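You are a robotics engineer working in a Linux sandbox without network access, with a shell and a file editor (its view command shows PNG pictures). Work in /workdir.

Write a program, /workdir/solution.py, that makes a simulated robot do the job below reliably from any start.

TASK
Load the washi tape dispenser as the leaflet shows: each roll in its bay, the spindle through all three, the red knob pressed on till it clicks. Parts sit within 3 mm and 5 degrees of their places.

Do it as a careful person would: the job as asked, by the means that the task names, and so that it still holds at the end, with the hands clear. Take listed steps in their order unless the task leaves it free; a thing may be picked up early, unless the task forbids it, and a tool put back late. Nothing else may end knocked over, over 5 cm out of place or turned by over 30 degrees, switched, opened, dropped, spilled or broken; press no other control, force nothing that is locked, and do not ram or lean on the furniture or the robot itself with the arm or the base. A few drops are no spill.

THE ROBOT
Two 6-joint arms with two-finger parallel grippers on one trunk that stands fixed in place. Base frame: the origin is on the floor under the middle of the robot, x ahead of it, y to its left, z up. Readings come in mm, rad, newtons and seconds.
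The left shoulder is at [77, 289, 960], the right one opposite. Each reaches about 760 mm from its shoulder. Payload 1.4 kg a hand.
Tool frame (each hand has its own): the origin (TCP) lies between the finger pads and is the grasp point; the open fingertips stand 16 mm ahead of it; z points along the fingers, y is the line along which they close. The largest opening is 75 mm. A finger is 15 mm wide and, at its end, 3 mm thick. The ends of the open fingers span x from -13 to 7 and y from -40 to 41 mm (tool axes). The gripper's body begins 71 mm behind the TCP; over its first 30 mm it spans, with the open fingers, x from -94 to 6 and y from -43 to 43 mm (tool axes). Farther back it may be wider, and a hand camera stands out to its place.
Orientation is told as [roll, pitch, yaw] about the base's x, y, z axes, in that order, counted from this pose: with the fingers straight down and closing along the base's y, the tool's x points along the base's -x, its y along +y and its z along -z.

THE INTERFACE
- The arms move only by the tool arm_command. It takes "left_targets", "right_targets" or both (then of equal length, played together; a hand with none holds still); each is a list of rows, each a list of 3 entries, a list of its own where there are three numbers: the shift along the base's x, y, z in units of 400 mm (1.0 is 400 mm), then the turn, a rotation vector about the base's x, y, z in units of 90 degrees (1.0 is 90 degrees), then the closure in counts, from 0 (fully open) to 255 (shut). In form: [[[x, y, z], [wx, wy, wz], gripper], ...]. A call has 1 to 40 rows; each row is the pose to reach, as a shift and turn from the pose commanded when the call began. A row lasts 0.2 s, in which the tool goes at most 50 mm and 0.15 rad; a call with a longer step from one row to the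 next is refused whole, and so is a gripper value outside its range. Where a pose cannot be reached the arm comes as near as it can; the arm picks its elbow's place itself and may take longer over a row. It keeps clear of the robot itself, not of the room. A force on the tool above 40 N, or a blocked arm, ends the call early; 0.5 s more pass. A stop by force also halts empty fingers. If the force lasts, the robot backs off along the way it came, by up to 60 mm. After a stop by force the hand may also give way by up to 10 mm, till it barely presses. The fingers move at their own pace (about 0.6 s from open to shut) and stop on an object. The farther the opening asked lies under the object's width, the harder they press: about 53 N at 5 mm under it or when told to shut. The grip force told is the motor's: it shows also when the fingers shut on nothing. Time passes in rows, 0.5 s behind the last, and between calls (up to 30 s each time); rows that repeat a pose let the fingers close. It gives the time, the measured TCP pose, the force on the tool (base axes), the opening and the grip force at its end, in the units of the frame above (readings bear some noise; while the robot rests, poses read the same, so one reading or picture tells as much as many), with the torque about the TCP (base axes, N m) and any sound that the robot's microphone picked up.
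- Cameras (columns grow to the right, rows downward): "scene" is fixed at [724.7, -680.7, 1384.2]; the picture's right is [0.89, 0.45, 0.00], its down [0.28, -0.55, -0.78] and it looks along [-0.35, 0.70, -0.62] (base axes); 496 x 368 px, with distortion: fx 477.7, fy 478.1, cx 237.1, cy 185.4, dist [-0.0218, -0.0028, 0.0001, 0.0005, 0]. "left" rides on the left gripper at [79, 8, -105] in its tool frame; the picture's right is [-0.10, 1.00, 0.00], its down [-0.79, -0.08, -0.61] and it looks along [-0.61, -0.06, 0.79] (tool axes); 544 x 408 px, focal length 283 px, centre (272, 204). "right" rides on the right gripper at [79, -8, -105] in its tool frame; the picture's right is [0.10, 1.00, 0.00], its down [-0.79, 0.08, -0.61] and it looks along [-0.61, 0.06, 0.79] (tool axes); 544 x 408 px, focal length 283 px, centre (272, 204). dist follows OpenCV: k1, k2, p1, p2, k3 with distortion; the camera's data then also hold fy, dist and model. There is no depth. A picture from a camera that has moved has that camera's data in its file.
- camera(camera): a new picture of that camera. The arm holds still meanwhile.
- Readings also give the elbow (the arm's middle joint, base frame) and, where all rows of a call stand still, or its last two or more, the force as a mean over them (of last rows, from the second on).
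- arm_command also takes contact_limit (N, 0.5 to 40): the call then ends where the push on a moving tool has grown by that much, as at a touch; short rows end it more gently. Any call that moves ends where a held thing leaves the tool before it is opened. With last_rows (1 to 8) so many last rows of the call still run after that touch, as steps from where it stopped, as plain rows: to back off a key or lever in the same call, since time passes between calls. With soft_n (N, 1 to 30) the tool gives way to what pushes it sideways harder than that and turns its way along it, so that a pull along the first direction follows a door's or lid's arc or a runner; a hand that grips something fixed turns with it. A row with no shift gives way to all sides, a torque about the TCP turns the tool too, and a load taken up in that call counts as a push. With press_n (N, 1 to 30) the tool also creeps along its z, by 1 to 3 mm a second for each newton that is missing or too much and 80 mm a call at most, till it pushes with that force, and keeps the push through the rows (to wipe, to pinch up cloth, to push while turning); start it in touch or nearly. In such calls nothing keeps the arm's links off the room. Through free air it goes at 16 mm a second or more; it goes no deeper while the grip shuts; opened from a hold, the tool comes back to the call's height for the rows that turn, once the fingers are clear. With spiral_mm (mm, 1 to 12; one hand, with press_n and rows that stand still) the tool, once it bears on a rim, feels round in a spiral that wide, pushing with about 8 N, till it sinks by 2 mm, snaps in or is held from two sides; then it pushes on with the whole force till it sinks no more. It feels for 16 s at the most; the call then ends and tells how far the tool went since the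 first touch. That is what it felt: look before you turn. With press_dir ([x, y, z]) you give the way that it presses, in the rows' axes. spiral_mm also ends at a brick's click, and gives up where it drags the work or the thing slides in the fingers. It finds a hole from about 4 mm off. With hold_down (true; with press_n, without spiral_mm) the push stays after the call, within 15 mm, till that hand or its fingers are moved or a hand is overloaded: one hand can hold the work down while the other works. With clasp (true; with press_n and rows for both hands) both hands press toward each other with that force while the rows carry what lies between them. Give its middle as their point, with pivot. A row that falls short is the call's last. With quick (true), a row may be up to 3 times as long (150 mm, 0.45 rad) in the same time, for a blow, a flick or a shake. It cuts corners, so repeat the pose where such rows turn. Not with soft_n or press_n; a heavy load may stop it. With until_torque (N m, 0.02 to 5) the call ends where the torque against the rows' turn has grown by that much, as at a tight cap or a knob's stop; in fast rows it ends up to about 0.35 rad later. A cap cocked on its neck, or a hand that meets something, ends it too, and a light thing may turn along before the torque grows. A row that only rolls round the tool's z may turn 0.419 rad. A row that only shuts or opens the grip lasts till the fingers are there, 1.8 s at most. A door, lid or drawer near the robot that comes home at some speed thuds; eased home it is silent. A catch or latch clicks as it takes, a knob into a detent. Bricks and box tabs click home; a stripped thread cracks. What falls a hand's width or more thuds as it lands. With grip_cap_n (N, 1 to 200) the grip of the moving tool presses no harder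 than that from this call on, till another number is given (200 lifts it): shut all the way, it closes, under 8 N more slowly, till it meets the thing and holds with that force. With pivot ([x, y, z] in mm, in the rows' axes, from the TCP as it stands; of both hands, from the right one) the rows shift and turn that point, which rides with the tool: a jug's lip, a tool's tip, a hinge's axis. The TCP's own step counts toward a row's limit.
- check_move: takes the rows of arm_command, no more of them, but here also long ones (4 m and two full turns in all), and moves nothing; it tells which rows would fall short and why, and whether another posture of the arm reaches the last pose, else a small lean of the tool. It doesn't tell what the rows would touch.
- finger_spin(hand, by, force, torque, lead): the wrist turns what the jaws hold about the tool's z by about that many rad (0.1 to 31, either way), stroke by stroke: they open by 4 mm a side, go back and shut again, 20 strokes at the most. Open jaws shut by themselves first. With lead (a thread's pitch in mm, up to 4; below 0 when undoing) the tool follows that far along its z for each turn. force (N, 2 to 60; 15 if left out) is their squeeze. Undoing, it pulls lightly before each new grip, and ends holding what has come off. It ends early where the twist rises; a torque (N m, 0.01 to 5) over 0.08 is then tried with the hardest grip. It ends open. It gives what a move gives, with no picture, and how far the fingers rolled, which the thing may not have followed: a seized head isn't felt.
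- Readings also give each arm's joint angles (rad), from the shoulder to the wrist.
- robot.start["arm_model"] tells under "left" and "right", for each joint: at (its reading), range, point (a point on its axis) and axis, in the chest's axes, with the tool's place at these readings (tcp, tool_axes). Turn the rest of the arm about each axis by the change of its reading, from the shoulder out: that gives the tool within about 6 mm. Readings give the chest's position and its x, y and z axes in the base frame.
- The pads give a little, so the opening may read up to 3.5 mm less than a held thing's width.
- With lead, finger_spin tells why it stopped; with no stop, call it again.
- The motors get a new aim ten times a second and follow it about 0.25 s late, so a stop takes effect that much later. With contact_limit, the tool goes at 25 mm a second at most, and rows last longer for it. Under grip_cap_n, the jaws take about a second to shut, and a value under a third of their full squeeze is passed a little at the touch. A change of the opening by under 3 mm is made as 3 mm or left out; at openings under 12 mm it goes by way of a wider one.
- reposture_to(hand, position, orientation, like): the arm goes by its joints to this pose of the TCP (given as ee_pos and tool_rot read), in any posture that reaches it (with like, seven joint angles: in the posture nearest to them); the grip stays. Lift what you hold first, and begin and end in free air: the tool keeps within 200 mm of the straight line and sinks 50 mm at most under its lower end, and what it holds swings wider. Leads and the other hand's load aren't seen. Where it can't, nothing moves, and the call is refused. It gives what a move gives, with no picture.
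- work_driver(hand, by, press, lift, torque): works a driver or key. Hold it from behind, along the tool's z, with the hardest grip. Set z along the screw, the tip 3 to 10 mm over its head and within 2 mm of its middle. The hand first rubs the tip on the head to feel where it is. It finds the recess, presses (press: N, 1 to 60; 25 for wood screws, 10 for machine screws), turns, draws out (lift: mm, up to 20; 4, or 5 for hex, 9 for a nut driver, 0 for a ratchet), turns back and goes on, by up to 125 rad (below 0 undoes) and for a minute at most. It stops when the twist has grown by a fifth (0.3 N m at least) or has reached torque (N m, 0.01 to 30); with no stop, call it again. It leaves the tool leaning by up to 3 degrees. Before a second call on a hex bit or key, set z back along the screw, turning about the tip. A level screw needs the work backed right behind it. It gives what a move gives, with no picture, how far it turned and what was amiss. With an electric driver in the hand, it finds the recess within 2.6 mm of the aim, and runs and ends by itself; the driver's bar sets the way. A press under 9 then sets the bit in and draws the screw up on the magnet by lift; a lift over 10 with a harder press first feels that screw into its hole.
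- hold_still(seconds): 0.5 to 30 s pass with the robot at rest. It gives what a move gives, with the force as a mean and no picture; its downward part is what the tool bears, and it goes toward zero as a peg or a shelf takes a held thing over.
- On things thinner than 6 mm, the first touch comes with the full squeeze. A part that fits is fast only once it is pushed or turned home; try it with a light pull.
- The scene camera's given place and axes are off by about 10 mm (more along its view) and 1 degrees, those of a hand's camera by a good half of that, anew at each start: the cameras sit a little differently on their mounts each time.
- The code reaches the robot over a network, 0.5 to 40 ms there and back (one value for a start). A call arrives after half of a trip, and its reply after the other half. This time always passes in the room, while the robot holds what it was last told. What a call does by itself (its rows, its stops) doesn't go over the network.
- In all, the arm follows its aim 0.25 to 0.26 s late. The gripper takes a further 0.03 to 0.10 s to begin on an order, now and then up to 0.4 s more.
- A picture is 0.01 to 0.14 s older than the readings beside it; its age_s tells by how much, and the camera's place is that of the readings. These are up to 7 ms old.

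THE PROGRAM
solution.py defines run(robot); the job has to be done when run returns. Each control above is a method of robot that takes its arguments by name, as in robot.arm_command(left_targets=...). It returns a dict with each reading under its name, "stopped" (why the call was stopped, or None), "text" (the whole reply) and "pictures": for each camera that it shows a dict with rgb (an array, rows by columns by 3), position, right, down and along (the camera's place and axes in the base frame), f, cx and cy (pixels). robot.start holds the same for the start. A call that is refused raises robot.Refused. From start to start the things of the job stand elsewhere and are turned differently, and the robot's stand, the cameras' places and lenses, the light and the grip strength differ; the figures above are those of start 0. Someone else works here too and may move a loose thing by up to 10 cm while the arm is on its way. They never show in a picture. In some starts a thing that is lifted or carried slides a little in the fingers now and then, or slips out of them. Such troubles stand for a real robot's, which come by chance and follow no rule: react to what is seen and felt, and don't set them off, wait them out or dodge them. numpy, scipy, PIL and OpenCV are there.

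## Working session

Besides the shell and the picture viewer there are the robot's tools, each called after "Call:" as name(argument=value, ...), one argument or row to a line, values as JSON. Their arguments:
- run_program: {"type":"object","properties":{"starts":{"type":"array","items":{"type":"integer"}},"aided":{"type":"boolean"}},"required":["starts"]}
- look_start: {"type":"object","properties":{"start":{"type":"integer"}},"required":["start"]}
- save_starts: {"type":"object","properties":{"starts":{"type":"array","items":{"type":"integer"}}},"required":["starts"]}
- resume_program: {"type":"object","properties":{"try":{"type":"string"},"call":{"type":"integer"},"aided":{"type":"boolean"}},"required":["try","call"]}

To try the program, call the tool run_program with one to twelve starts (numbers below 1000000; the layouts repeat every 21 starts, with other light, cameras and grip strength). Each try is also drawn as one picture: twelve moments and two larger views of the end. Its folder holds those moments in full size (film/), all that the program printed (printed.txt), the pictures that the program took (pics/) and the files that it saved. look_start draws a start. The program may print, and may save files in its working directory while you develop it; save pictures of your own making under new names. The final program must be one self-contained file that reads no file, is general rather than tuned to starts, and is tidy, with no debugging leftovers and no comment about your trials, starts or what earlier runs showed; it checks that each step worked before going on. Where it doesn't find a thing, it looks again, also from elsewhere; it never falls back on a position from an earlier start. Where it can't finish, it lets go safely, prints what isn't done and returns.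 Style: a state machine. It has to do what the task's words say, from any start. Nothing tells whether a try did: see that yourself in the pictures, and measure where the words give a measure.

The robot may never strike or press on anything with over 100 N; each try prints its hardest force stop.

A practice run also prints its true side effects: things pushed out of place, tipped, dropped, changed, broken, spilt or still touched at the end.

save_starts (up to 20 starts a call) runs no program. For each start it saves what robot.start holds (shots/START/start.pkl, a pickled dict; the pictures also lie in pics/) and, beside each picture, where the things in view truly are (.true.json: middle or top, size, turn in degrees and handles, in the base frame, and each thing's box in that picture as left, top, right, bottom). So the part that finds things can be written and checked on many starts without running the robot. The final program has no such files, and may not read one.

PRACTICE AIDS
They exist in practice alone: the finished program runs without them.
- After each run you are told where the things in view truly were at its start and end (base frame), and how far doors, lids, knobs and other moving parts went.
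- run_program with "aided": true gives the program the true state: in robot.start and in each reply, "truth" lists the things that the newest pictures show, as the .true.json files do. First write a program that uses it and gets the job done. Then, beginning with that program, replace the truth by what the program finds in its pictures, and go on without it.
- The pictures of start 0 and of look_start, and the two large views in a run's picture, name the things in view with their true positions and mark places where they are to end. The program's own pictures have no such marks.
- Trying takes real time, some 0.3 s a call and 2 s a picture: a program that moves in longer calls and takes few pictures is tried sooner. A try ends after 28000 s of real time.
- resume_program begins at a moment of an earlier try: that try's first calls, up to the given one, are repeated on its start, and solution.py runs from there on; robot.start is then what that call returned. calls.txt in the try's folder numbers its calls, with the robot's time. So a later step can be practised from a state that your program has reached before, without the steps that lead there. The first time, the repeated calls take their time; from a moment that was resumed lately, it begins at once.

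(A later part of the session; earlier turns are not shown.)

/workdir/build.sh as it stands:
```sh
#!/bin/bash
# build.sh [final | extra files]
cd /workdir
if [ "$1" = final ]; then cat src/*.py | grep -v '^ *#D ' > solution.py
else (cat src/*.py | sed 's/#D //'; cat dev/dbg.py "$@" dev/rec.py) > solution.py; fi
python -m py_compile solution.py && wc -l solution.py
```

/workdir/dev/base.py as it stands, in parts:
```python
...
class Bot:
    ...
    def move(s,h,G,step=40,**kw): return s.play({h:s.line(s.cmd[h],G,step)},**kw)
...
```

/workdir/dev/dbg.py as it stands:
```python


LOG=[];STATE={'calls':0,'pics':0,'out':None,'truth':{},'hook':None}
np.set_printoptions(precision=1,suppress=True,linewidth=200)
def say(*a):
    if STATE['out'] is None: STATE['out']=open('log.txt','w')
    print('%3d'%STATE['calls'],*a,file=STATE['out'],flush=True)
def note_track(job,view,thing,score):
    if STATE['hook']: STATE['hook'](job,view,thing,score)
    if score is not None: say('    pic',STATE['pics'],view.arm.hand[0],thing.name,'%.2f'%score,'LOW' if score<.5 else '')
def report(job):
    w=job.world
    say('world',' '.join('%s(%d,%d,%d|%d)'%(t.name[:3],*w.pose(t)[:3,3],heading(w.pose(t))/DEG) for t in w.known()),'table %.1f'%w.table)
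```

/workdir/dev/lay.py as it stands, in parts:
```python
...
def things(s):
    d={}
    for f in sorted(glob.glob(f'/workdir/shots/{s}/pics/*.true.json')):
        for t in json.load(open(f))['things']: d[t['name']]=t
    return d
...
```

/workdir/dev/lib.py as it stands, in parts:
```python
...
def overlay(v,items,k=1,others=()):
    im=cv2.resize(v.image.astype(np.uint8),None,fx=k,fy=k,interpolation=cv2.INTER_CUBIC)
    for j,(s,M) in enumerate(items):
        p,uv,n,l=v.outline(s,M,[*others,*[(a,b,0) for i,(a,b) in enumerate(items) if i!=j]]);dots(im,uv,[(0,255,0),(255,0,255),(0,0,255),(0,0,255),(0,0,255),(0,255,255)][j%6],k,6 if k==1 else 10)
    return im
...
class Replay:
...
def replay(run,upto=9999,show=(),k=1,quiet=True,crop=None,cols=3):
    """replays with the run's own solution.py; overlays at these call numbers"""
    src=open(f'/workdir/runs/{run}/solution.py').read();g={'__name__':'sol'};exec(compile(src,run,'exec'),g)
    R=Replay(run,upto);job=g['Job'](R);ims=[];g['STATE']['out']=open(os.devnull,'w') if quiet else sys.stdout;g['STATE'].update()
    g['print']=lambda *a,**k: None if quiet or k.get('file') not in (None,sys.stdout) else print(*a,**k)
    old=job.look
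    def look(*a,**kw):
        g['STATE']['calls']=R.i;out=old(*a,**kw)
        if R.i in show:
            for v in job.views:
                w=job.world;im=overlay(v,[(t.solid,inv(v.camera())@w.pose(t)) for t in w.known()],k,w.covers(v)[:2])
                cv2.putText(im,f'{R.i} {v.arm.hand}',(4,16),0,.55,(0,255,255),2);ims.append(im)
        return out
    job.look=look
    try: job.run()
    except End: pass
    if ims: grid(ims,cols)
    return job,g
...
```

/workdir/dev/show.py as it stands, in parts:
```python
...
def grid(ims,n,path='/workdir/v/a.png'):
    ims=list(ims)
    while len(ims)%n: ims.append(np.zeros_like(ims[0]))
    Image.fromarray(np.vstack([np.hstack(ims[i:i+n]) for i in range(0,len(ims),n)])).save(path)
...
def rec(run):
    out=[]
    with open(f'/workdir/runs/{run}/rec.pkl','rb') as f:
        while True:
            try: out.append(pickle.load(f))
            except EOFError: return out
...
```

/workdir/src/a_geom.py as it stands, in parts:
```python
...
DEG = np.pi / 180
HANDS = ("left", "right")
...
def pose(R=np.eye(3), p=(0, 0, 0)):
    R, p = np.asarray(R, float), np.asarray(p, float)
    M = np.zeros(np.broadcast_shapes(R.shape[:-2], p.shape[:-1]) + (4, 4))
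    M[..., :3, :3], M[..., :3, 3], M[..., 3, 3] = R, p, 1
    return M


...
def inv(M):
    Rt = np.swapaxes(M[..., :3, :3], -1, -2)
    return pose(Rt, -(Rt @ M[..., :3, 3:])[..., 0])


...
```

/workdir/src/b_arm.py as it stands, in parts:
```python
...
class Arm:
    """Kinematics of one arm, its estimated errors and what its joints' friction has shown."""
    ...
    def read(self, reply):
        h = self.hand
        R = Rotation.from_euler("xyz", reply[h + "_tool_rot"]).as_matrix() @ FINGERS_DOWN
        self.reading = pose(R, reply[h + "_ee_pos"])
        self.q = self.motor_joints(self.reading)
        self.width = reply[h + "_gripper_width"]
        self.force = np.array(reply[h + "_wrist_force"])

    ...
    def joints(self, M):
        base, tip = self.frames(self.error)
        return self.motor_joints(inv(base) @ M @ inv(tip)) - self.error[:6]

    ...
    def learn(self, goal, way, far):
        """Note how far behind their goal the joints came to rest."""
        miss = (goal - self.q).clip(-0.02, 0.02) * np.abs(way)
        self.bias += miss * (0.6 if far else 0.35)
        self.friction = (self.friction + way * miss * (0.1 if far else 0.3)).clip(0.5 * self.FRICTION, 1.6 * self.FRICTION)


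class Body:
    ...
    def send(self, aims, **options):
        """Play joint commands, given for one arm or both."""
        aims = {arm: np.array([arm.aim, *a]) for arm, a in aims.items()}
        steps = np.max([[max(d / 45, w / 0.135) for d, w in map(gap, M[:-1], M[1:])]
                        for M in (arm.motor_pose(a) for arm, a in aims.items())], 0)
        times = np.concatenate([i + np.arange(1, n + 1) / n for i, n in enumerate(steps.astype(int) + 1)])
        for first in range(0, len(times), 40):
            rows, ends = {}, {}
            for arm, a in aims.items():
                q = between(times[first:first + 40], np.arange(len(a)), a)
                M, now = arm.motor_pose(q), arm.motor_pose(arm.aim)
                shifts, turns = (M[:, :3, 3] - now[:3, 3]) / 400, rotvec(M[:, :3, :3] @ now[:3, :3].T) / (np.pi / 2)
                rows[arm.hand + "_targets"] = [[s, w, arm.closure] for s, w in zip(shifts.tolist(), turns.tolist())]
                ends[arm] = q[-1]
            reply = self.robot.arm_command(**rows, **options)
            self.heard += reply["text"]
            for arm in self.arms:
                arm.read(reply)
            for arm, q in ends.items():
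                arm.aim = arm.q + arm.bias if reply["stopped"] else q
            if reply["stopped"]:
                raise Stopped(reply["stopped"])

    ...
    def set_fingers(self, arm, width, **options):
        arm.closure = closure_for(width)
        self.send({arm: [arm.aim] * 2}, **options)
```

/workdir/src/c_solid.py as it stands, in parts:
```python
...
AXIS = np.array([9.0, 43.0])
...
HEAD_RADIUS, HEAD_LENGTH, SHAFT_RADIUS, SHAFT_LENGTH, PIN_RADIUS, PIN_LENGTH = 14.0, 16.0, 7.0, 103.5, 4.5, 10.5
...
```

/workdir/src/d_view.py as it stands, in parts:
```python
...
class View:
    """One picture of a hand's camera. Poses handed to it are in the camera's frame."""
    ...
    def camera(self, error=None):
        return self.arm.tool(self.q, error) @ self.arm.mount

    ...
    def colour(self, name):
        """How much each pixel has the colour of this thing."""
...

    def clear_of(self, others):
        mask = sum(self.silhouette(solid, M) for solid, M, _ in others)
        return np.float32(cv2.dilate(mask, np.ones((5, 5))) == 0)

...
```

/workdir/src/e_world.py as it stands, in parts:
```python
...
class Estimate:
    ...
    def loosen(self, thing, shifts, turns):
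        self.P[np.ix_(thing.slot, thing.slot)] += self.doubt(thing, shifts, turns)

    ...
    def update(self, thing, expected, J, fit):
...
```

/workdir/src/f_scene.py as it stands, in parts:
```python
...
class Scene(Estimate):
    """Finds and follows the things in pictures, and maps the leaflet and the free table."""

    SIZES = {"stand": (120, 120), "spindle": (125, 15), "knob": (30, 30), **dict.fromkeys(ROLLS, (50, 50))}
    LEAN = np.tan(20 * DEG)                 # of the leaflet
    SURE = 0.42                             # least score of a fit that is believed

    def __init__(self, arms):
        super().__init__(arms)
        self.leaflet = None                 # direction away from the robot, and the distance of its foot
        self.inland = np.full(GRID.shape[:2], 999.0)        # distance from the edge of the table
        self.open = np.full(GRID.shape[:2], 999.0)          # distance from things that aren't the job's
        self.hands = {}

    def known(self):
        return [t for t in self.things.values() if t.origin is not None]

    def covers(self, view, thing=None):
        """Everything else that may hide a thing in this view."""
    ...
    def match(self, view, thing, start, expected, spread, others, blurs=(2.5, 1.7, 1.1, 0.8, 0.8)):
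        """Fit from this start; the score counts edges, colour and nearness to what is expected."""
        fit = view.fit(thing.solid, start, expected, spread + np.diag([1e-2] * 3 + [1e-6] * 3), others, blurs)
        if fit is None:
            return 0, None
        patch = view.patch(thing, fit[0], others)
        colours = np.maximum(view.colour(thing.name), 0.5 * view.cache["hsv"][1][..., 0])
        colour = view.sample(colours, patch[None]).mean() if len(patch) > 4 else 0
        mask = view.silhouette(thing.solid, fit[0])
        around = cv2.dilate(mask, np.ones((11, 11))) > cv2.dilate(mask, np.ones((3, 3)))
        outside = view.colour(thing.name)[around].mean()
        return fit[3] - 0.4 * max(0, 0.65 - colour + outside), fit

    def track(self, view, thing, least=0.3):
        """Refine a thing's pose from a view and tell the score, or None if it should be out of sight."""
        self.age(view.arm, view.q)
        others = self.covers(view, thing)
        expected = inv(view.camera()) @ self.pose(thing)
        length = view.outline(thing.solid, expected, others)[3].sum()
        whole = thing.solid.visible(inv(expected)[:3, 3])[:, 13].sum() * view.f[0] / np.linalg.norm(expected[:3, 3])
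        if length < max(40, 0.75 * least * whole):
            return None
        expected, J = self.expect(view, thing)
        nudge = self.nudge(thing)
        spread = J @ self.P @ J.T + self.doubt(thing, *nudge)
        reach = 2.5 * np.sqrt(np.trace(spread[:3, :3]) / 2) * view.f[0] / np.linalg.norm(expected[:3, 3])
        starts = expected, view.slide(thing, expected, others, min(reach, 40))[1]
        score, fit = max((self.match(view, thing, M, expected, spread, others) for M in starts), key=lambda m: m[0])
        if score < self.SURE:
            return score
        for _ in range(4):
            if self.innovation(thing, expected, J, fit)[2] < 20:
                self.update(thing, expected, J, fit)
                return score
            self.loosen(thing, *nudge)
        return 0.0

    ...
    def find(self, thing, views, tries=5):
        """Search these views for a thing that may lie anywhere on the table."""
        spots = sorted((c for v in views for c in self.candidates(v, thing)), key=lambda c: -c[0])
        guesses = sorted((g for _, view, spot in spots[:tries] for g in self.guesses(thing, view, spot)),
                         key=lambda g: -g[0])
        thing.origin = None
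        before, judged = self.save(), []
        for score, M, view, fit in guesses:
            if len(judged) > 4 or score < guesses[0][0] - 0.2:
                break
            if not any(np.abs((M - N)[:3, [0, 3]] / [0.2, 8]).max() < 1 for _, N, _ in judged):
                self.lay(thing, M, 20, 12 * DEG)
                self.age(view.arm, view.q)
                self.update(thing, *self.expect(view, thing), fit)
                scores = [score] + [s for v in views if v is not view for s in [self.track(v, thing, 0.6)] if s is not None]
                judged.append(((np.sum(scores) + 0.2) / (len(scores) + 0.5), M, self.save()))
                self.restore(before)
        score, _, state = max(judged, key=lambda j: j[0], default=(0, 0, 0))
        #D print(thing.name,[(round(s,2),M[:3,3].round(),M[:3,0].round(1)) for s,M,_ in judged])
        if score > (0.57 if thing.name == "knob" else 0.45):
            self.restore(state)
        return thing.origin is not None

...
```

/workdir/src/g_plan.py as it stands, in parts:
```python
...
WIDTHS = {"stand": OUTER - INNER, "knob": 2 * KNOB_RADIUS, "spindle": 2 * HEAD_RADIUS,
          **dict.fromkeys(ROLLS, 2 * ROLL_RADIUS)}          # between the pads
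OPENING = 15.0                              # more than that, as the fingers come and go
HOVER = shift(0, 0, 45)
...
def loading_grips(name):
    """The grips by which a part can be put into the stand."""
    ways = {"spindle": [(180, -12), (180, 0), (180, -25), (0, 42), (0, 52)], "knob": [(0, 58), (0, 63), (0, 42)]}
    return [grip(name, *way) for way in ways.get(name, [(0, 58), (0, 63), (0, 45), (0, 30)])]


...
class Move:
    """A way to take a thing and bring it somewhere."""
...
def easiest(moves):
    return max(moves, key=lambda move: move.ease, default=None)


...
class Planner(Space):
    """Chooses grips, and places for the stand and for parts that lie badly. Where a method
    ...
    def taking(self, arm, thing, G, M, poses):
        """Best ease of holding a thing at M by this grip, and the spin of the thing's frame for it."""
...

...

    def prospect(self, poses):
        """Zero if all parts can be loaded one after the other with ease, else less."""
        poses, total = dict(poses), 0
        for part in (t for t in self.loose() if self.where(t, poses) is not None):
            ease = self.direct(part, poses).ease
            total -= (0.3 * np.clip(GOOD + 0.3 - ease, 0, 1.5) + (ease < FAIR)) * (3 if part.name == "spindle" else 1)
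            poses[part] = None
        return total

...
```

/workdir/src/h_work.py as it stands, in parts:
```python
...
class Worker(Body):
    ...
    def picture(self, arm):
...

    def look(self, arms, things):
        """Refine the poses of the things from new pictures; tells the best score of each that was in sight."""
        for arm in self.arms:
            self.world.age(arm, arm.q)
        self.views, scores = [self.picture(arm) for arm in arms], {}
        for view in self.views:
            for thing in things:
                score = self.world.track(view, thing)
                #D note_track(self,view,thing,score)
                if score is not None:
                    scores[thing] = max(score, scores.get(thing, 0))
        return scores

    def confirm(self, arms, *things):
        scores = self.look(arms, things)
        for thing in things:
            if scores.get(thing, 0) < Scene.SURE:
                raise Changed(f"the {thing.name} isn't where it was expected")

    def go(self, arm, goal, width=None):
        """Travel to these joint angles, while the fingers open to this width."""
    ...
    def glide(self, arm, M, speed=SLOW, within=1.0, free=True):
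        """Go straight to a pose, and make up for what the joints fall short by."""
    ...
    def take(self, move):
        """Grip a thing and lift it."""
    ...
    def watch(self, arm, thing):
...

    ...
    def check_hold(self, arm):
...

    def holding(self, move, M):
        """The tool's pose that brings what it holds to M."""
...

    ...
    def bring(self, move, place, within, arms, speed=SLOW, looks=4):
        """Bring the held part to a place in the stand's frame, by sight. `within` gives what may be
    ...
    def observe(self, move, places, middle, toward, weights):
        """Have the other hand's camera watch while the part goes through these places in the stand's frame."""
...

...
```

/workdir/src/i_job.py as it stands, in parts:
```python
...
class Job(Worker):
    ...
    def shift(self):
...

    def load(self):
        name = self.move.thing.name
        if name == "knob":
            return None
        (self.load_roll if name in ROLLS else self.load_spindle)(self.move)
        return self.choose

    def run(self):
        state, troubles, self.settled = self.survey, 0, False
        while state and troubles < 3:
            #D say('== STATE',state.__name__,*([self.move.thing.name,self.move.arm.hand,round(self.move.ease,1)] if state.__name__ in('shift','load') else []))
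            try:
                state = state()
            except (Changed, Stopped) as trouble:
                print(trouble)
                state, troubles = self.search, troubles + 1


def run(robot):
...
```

View /workdir/v/a.png

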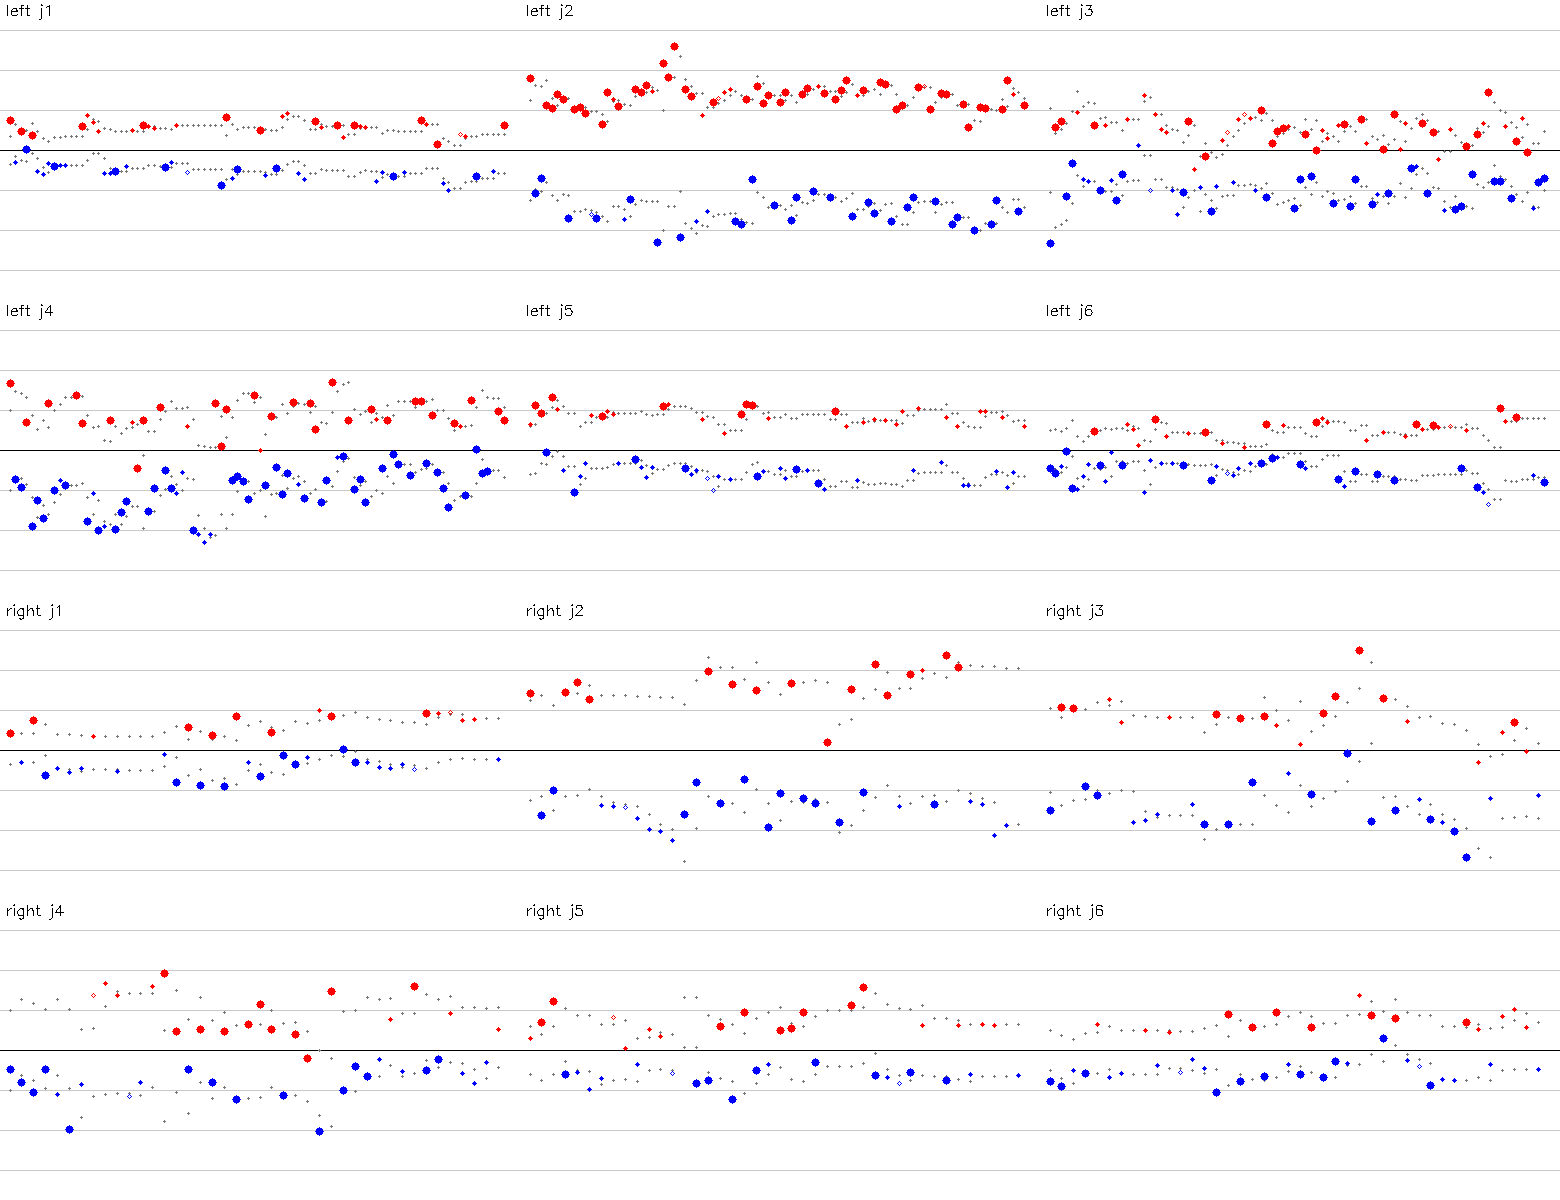

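```bash
cd /workdir; cat > dev/keep.py <<'E'
import pickle
NS={}
def new(name): return object.__new__(NS[name])
def dump(job,path,ns):
    class P(pickle.Pickler):
        def reducer_override(s,o):
            c=type(o)
            if not isinstance(o,type) and ns.get(c.__name__) is c and c.__name__ not in('Rotation','ConvexHull'):
                d=dict(o.__dict__)
                if c.__name__=='View': d['cache']={}
                if 'robot' in d: d['robot']=None;d['views']=[]
                if 'hands' in d: d['hands']={}
                return new,(c.__name__,),d
            return NotImplemented
    with open(path,'wb') as f: P(f).dump(job)
def load(path,ns):
    NS.update(ns);return pickle.load(open(path,'rb'))
E
cat >> dev/dbg.py <<'E'
def checkpoint(job,tag=''):
    import sys;sys.path.insert(0,'/workdir/dev');import keep
    if STATE.get('keep'): keep.dump(job,'state_%03d.pkl'%STATE['calls'],globals());say('CHECKPOINT',tag)
def restore(robot,run,call):
    import sys;sys.path.insert(0,'/workdir/dev');import keep
    job=keep.load('/workdir/runs/%s/state_%03d.pkl'%(run,call),globals());job.robot=robot;STATE['calls']=call
    return job
E
python - <<'E'
s=open('/workdir/src/f_scene.py').read()
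s=s.replace('''        if score < self.SURE:
            return score
        for _ in range(4):
''','''        if score < self.SEEN:
            return score
        for _ in range(4 if score > self.SURE else 1):
''').replace('''                return score
            self.loosen(thing, *nudge)
        return 0.0''','''                return score
            self.loosen(thing, *nudge)
        return 0.9 * self.SEEN''').replace('''    SURE = 0.42                             # least score of a fit that is believed
''','''    SEEN, SURE = 0.3, 0.42                  # least score of a fit that is expected, and of one that isn't
''').replace('''        colours = np.maximum(view.colour(thing.name), 0.5 * view.cache["hsv"][1][..., 0])
''','''        colours = np.maximum(view.colour(thing.name), 0.5 * view.unclear())
''').replace("        #D print(thing.name,[(round(s,2),M[:3,3].round(),M[:3,0].round(1)) for s,M,_ in judged])","        #D say('find',thing.name,*['%.2f %s %s;'%(s,M[:3,3].round(),M[:3,0].round(1)) for s,M,_ in judged])")
open('/workdir/src/f_scene.py','w').write(s)
s=open('/workdir/src/d_view.py').read()
s=s.replace('''    def clear_of(self, others):''','''    def unclear(self):
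        """How much each pixel is too bright or too dark to tell its colour."""
        hsv, glare = self.cache["hsv"]
        return np.maximum(glare[..., 0], (3 - 10 * hsv[..., 2]).clip(0, 1))

    def clear_of(self, others):''')
open('/workdir/src/d_view.py','w').write(s)
s=open('/workdir/src/b_arm.py').read()
s=s.replace("arm.q + arm.bias if reply","arm.q if reply").replace("miss * (0.6 if far else 0.35)","miss * 0.3").replace("(0.1 if far else 0.3)","(0.1 if far else 0.2)").replace("self.bias += miss","self.bias = self.bias + miss")
open('/workdir/src/b_arm.py','w').write(s)
s=open('/workdir/src/h_work.py').read()
s=s.replace("Scene.SURE","Scene.SEEN")
s+='''
    def fit_knob(self, move):
        left, right, knob, world = self.left, self.right, move.thing, self.world
        spindle = world.things["spindle"]

        def short(by):
            return move.end @ shift(-PIN_LENGTH - by, 0, 0)
        self.take(move)
        self.go(left, left.joints(self.holding(move, world.pose(self.stand) @ shift(0, 0, 25) @ short(15))))
        self.check_hold(left)
        self.observe(move, [short(0)], (-65, *AXIS), (0, -1, 1), (5, 0.5, 0.5))
        self.watch(left, knob)
        self.bring(move, short(8), (2, 1, 1, 1.5 * DEG), self.arms)
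        #D checkpoint(self,'knob before pin')
        backing = world.backing()
        self.go(right, right.joints(HOVER @ world.pose(spindle) @ backing.spin @ backing.grip), WIDTHS["spindle"] + OPENING)
        self.confirm([right], spindle)
        self.glide(right, world.pose(spindle) @ backing.spin @ backing.grip)
        self.set_fingers(right, 0)
        self.confirm([right], spindle)
        self.bring(move, short(2), (1.5, 0.6, 0.6, 1.2 * DEG), [left])
        #D checkpoint(self,'both hold')
'''
open('/workdir/src/h_work.py','w').write(s)
s=open('/workdir/src/g_plan.py').read()
s=s.replace('''    def prospect(self, poses):''','''    def backing(self):
        """The easiest grip on the head of the loaded spindle."""
        spindle, right = self.things["spindle"], self.arms[1]
        ways = [(G, *self.taking(right, spindle, G, self.pose(spindle), {})) for G in loading_grips("spindle")]
        return easiest(Move(ease, right, spindle, G, spin, None) for G, ease, spin in ways)

    def prospect(self, poses):''')
open('/workdir/src/g_plan.py','w').write(s)
s=open('/workdir/src/i_job.py').read()
s=s.replace('''        if name == "knob":
            return None
''','''        if name == "knob":
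            return self.fit_knob(self.move)
''').replace("            try:\n                state = state()","            #D checkpoint(self,state.__name__)\n            try:\n                state = state()")
s=s.replace('''    def run(self):
        state, troubles, self.settled = self.survey, 0, False
        while state and troubles < 3:''','''    def run(self):
        state, troubles, self.settled = self.survey, 0, False
        for _ in range(24):
            if state is None or troubles > 2:
                break''')
open('/workdir/src/i_job.py','w').write(s)
E
echo "STATE['keep']=1" > dev/k.py; ./build.sh dev/k.py
```

```text
1738 solution.py
```

Call:
run_program(
  starts=[18],
  aided=true,
)

```text
start 18: the program ran to its end; ended at 109 s after 51 calls; force stops 0; side effects: none; picture: runs/010_start18/film.png
truly, at the start (base frame, mm): dispenser stand middle [554.0, -10.0, 772.0], turned -44.0 degrees; teal washi roll middle [384.0, 41.0, 750.0], turned -157.0 degrees; pink washi roll middle [403.0, 155.0, 748.0], turned -46.0 degrees; yellow washi roll middle [431.0, -56.0, 753.0], turned 168.0 degrees; spindle middle [535.0, -142.0, 764.0], turned -66.0 degrees; red end knob middle [356.0, 112.0, 749.0], turned -22.0 degrees; spindle rest middle [538.0, -148.0, 752.0], turned -66.0 degrees; dispenser leaflet middle [652.0, 129.0, 880.0], turned -45.0 degrees
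truly, at the end (base frame, mm): dispenser stand middle [616.0, -79.0, 772.0], turned -47.0 degrees; teal washi roll middle [384.0, 41.0, 750.0], turned -157.0 degrees; pink washi roll middle [403.0, 155.0, 748.0], turned -46.0 degrees; yellow washi roll middle [431.0, -56.0, 753.0], turned 168.0 degrees; spindle middle [535.0, -142.0, 764.0], turned -66.0 degrees; red end knob middle [356.0, 112.0, 749.0], turned -22.0 degrees; spindle rest middle [538.0, -148.0, 752.0], turned -66.0 degrees; dispenser leaflet middle [652.0, 129.0, 880.0], turned -45.0 degrees; plain fluted roller middle [738.0, -238.0, 767.0], turned 87.0 degrees; roller rest middle [716.0, -260.0, 754.0], turned -45.0 degrees; red-wheeled roller middle [701.0, -291.0, 767.0], turned 105.0 degrees
something has been moved
the stand isn't where it was expected
the stand isn't where it was expected
```

```bash
cd /workdir; cat runs/010_start18/log.txt | grep -v glide | cut -c1-200; cd dev; python -c "
from lib import *
for i,(n,k,r) in enumerate(rec('010_start18')):
    t=[x for x in (r.get('truth') or []) if x['name']=='dispenser stand']
    if t: print(i,n,t[0]['centre'],t[0]['yaw'],r.get('t'),r.get('right_ee_pos'))
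" | head -20
```

```text
  0 == STATE survey
  0 CHECKPOINT survey
  9 find stand 0.52 [529.  12. 740.] [ 0.8 -0.6  0. ]; 0.66 [562. -23. 740.] [ 0.7 -0.7  0. ]; 0.54 [529.  -3. 740.] [ 0.8 -0.6  0. ];
  9 find teal 0.60 [376.  42. 747.] [ 0.  0. -1.];
  9 find pink 0.55 [392. 158. 745.] [ 0. -0. -1.];
  9 find yellow 0.58 [421. -54. 750.] [ 0.  0. -1.];
  9 find spindle 0.61 [ 551. -196.  761.] [-0.4  0.9  0. ]; 0.55 [ 563. -207.  751.] [-0.4  0.9 -0.1]; 0.56 [ 559. -195.  751.] [-0.4  0.9 -0.1]; 0.39 [ 512. -109.  751.] [ 0.5 -0.9 -0.1]; 0.42 [ 504.
  9 find knob 0.63 [343. 115. 746.] [ 0.  0. -1.]; 0.41 [340. 112. 751.] [-0.6 -0.8  0. ]; 0.49 [342. 115. 746.] [0. 0. 1.];
  9 == STATE choose
  9 CHECKPOINT choose
  9 world sta(543,-7,736|-43) tea(371,43,747|86) pin(389,158,744|168) yel(421,-54,749|133) spi(549,-193,760|114) kno(340,115,745|-75) table 737.0
  9 goal [520.   0.] -59.99999999999999 4.070860680143185 []
  9 == STATE shift stand right 1.7
  9 CHECKPOINT shift
  9 go left 1 2.0
 10 go right 1 2.0
 13     pic 8 r stand -0.06 LOW
 13     pic 8 r pink 0.10 LOW
 13     pic 8 l stand 0.05 LOW
 13     pic 8 l teal 0.59 
 13     pic 8 l pink 0.46 LOW
 13     pic 8 l yellow 0.51 
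 13     pic 8 l spindle 0.69 
 13     pic 8 l knob 0.75 
 13 == STATE search
 13 CHECKPOINT search
 15 go left 1 1.2
 18 go right 1 2.0
 25 search stand [0.3 0.5 0.4 0.2]
 25 find stand 0.66 [610. -78. 737.] [ 0.7 -0.7  0. ];
 25 search teal [5.9 7.  4.7 6.8]
 25 search pink [5.7 6.1 0.  6.3]
 25 search yellow [5.2 6.2 5.4 6.4]
 25 search spindle [0.  6.4 6.5 6.6]
 25 search knob [6.  7.7 0.  8.3]
 25 == STATE choose
 25 CHECKPOINT choose
 25 world sta(607,-75,737|-46) tea(371,43,748|73) pin(389,158,745|-173) yel(420,-54,750|145) spi(550,-192,761|114) kno(342,114,746|-78) table 737.5
 25 goal [520.   0.] -59.99999999999999 3.8885156548410302 []
 25 == STATE shift stand right 1.7
 25 CHECKPOINT shift
 25 go left 1 2.0
 26 go right 1 2.0
 29     pic 14 r stand 0.25 LOW
 29     pic 14 l stand 0.61 
 29     pic 14 l teal 0.60 
 29     pic 14 l pink 0.54 
 29     pic 14 l yellow 0.53 
 29     pic 14 l spindle 0.69 
 29     pic 14 l knob 0.73 
 31     pic 15 r stand 0.16 LOW
 31 == STATE search
 31 CHECKPOINT search
 33 go left 1 1.2
 36 go right 1 1.0
 43 search stand [6.8 7.1 7.  7. ]
 43 search teal [5.9 7.1 5.  7. ]
 43 search pink [5.7 6.3 0.  6.1]
 43 search yellow [5.4 6.4 5.4 6.5]
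 43 search spindle [0.  6.5 6.5 6.4]
 43 search knob [5.4 7.9 0.  8.1]
 43 == STATE choose
 43 CHECKPOINT choose
 43 world sta(607,-75,737|-46) tea(371,43,748|74) pin(389,158,745|-171) yel(420,-54,750|145) spi(550,-192,761|114) kno(342,114,746|-72) table 737.6
 43 goal [520.   0.] -59.99999999999999 3.8890193323324196 []
 43 == STATE shift stand right 1.7
 43 CHECKPOINT shift
 43 go left 1 2.0
 44 go right 1 2.0
 47     pic 21 r stand 0.29 LOW
 47     pic 21 l stand 0.62 
 47     pic 21 l teal 0.60 
 47     pic 21 l pink 0.55 
 47     pic 21 l yellow 0.54 
 47     pic 21 l spindle 0.70 
 47     pic 21 l knob 0.63 
 51     pic 22 r stand 0.15 LOW
 51 end cpu 43 pics 22
0 start [554.0, -10.0, 772.0] -44.0 0.0 [297.4, -149.8, 1021.3]
1 arm_command [554.0, -10.0, 772.0] -44.0 1.6 [301.1, -129.2, 1009.2]
2 camera [554.0, -10.0, 772.0] -44.0 None None
3 camera [554.0, -10.0, 772.0] -44.0 None None
4 arm_command [554.0, -10.0, 772.0] -44.0 3.5 [349.5, -139.1, 1028.1]
5 camera [554.0, -10.0, 772.0] -44.0 None None
6 camera [554.0, -10.0, 772.0] -44.0 None None
7 arm_command [554.0, -10.0, 772.0] -44.0 5.5 [339.2, -150.9, 1051.3]
8 camera [554.0, -10.0, 772.0] -44.0 None None
9 camera [554.0, -10.0, 772.0] -44.0 None None
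10 arm_command [554.0, -10.0, 772.0] -44.0 26.5 [339.0, -150.8, 1050.9]
11 arm_command [616.0, -79.0, 772.0] -47.0 30.2 [520.5, 14.9, 826.6]
12 camera [616.0, -79.0, 772.0] -47.0 None None
13 camera [616.0, -79.0, 772.0] -47.0 None None
14 arm_command [616.0, -79.0, 772.0] -47.0 31.9 [520.2, 15.2, 826.5]
15 arm_command [616.0, -79.0, 772.0] -47.0 34.0 [520.2, 15.2, 826.5]
16 arm_command [616.0, -79.0, 772.0] -47.0 35.6 [520.2, 15.2, 826.5]
17 arm_command [616.0, -79.0, 772.0] -47.0 36.9 [520.3, 15.1, 826.5]
18 arm_command [616.0, -79.0, 772.0] -47.0 39.2 [520.8, 14.7, 869.0]
19 arm_command [616.0, -79.0, 772.0] -47.0 43.5 [299.5, -303.2, 996.3]
```

```bash
cd /workdir/dev; export OMP_NUM_THREADS=1 OPENBLAS_NUM_THREADS=1; time python -c "
from lib import *
job,g=replay('010_start18',51,(29,31,51),k=1.5,cols=2)"
```

```text
Traceback (most recent call last):
  File "<string>", line 3, in <module>
    job,g=replay('010_start18',51,(29,31,51),k=1.5,cols=2)
          ~~~~~~^^^^^^^^^^^^^^^^^^^^^^^^^^^^^^^^^^^^^^^^^^
  File "/workdir/dev/lib.py", line 74, in replay
    try: job.run()
         ~~~~~~~^^
  File "010_start18", line 1684, in run
  File "010_start18", line 1709, in checkpoint
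  File "/workdir/dev/keep.py", line 15, in dump
    with open(path,'wb') as f: P(f).dump(job)
                               ~~~~~~~~~^^^^^
AttributeError: Can't get local object 'replay.<locals>.look'

real	0m0.519s
user	0m0.428s
sys	0m0.033s
```

View /workdir/v/a.png

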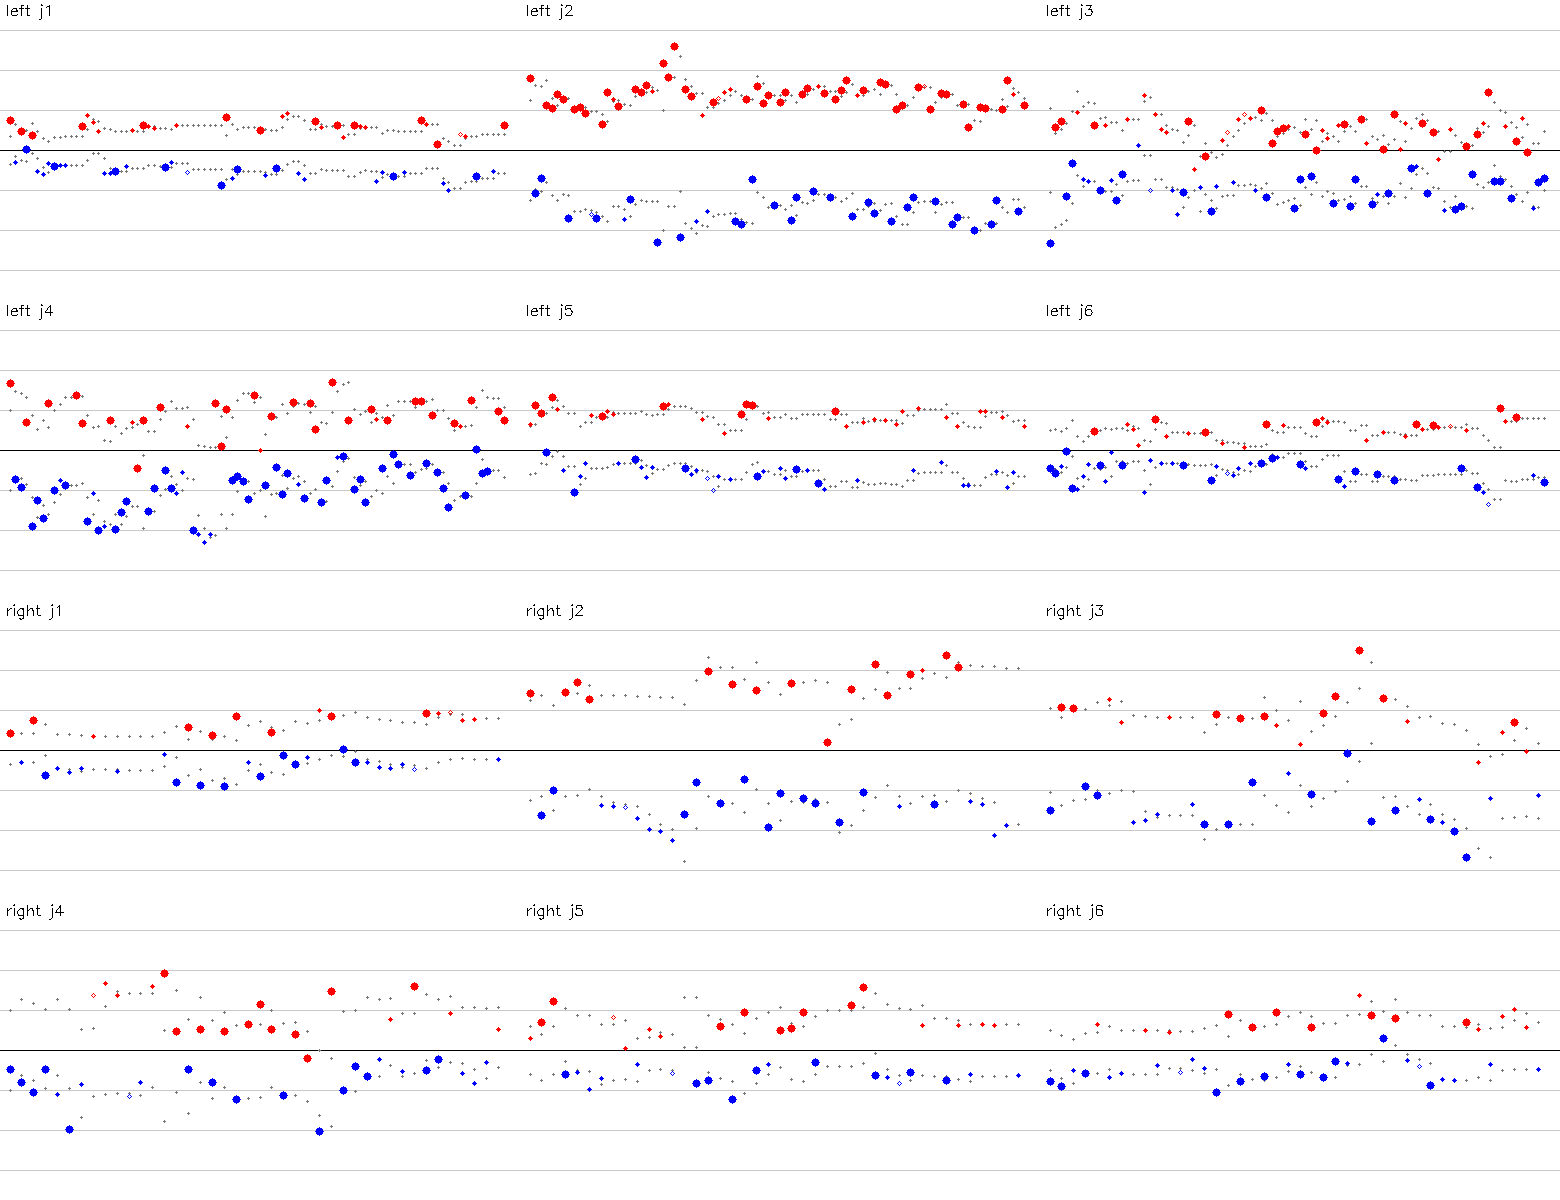

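```bash
cd /workdir; cat >> dev/dbg.py <<'E'
def snap(job):
    w=job.world
    return dict(x=w.x.copy(),P=w.P.copy(),things={n:(getattr(t.parent,'hand',getattr(t.parent,'name',None)),t.origin) for n,t in w.things.items()},
      arms={a.hand:dict(q=a.q,width=a.width,mount=a.mount,white=getattr(a,'white',None),last=w.last_q[a]) for a in job.arms})
def note_look(job,before,things):
    import pickle
    r=dict(call=STATE['calls'],pic=STATE['pics'],hands=[v.arm.hand for v in job.views],things=[t.name for t in things],before=before,after=snap(job))
    with open(STATE.get('dir','.')+'/looks.pkl','ab') as f: pickle.dump(r,f)
E
python - <<'E'
s=open('/workdir/src/h_work.py').read()
s=s.replace('''        self.views, scores = [self.picture(arm) for arm in arms], {}
''','''        self.views, scores = [self.picture(arm) for arm in arms], {}
        #D before=snap(self)
''').replace('''        return scores

    def confirm''','''        #D note_look(self,before,things)
        return scores

    def confirm''')
open('/workdir/src/h_work.py','w').write(s)
s=open('/workdir/dev/lib.py').read()
s=s.replace("g['STATE'].update()","g['STATE'].update(keep=0,dir='/tmp')")
s+='''
def stream(path):
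    with open(path,'rb') as f:
        while True:
            try: yield pickle.load(f)
            except EOFError: return
class Looks:
    def __init__(s,run):
        if '_' not in run or 'start' not in run: run=os.path.basename(glob.glob(f'/workdir/runs/{run.split("_")[0]}_start{run.split("_")[1] if "_" in run else "*"}')[0])
        s.run=run;s.P=Replay(run);s.L=list(stream(f'/workdir/runs/{run}/looks.pkl'));s.cams=[(k['camera'],r['pictures'][k['camera']]) for n,k,r in s.P.R if n=='camera']
        s.arms=[Arm(s.P.start,h) for h in HANDS];s.w=Planner(s.arms);s.by={l['call']:l for l in s.L}
    def set(s,S):
        w=s.w;w.x,w.P=S['x'].copy(),S['P'].copy();ref={None:None,'stand':w.stand,**{a.hand:a for a in s.arms}}
        for a in s.arms:
            d=S['arms'][a.hand];a.q,a.width,a.mount,a.white=d['q'],d['width'],d['mount'],d['white'];w.last_q[a]=d['last'];a.error=w.x[w.slots[a]]
        for n,(p,o) in S['things'].items(): w.things[n].parent,w.things[n].origin=ref[p],o
    def view(s,i):
        h,p=s.cams[i];return View({**p,'rgb':np.array(s.P.Image.open(s.P.files[i]).convert('RGB'))},s.arms[HANDS.index(h)],s.arms)
    def load(s,l,when='before'):
        l=s.by[l] if isinstance(l,int) else l;s.set(l[when]);n=len(l['hands']);return [s.view(i) for i in range(l['pic']-n,l['pic'])]
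    def ims(s,calls,k=1,when='after',hands='lr'):
        out=[]
        for c in calls:
            for v in s.load(c,when):
                if v.arm.hand[0] in hands: out.append(draw(s.w,v,k,f'{s.run} {c} {v.arm.hand}'))
        return out
def draw(w,v,k=1,text=''):
    im=overlay(v,[(t.solid,inv(v.camera())@w.pose(t)) for t in w.known()],k,w.covers(v)[:2]);cv2.putText(im,text,(4,16),0,.5,(0,255,255),2);return im
'''
open('/workdir/dev/lib.py','w').write(s)
E
cat > dev/see.py <<'E'
from lib import *
# see.py RUN calls [k] [cols] [hands]
a=sys.argv;L=Looks(a[1]);grid(L.ims(eval(a[2]+','),float(a[3]) if len(a)>3 else 1,hands=a[5] if len(a)>5 else 'lr'),int(a[4]) if len(a)>4 else 3)
E
cd dev; export OMP_NUM_THREADS=1 OPENBLAS_NUM_THREADS=1; time python -c "
from lib import *
job,g=replay('010_start18',31,(29,31),k=1.5,cols=2)"
```

```text
real	0m52.693s
user	0m35.068s
sys	0m1.028s
```

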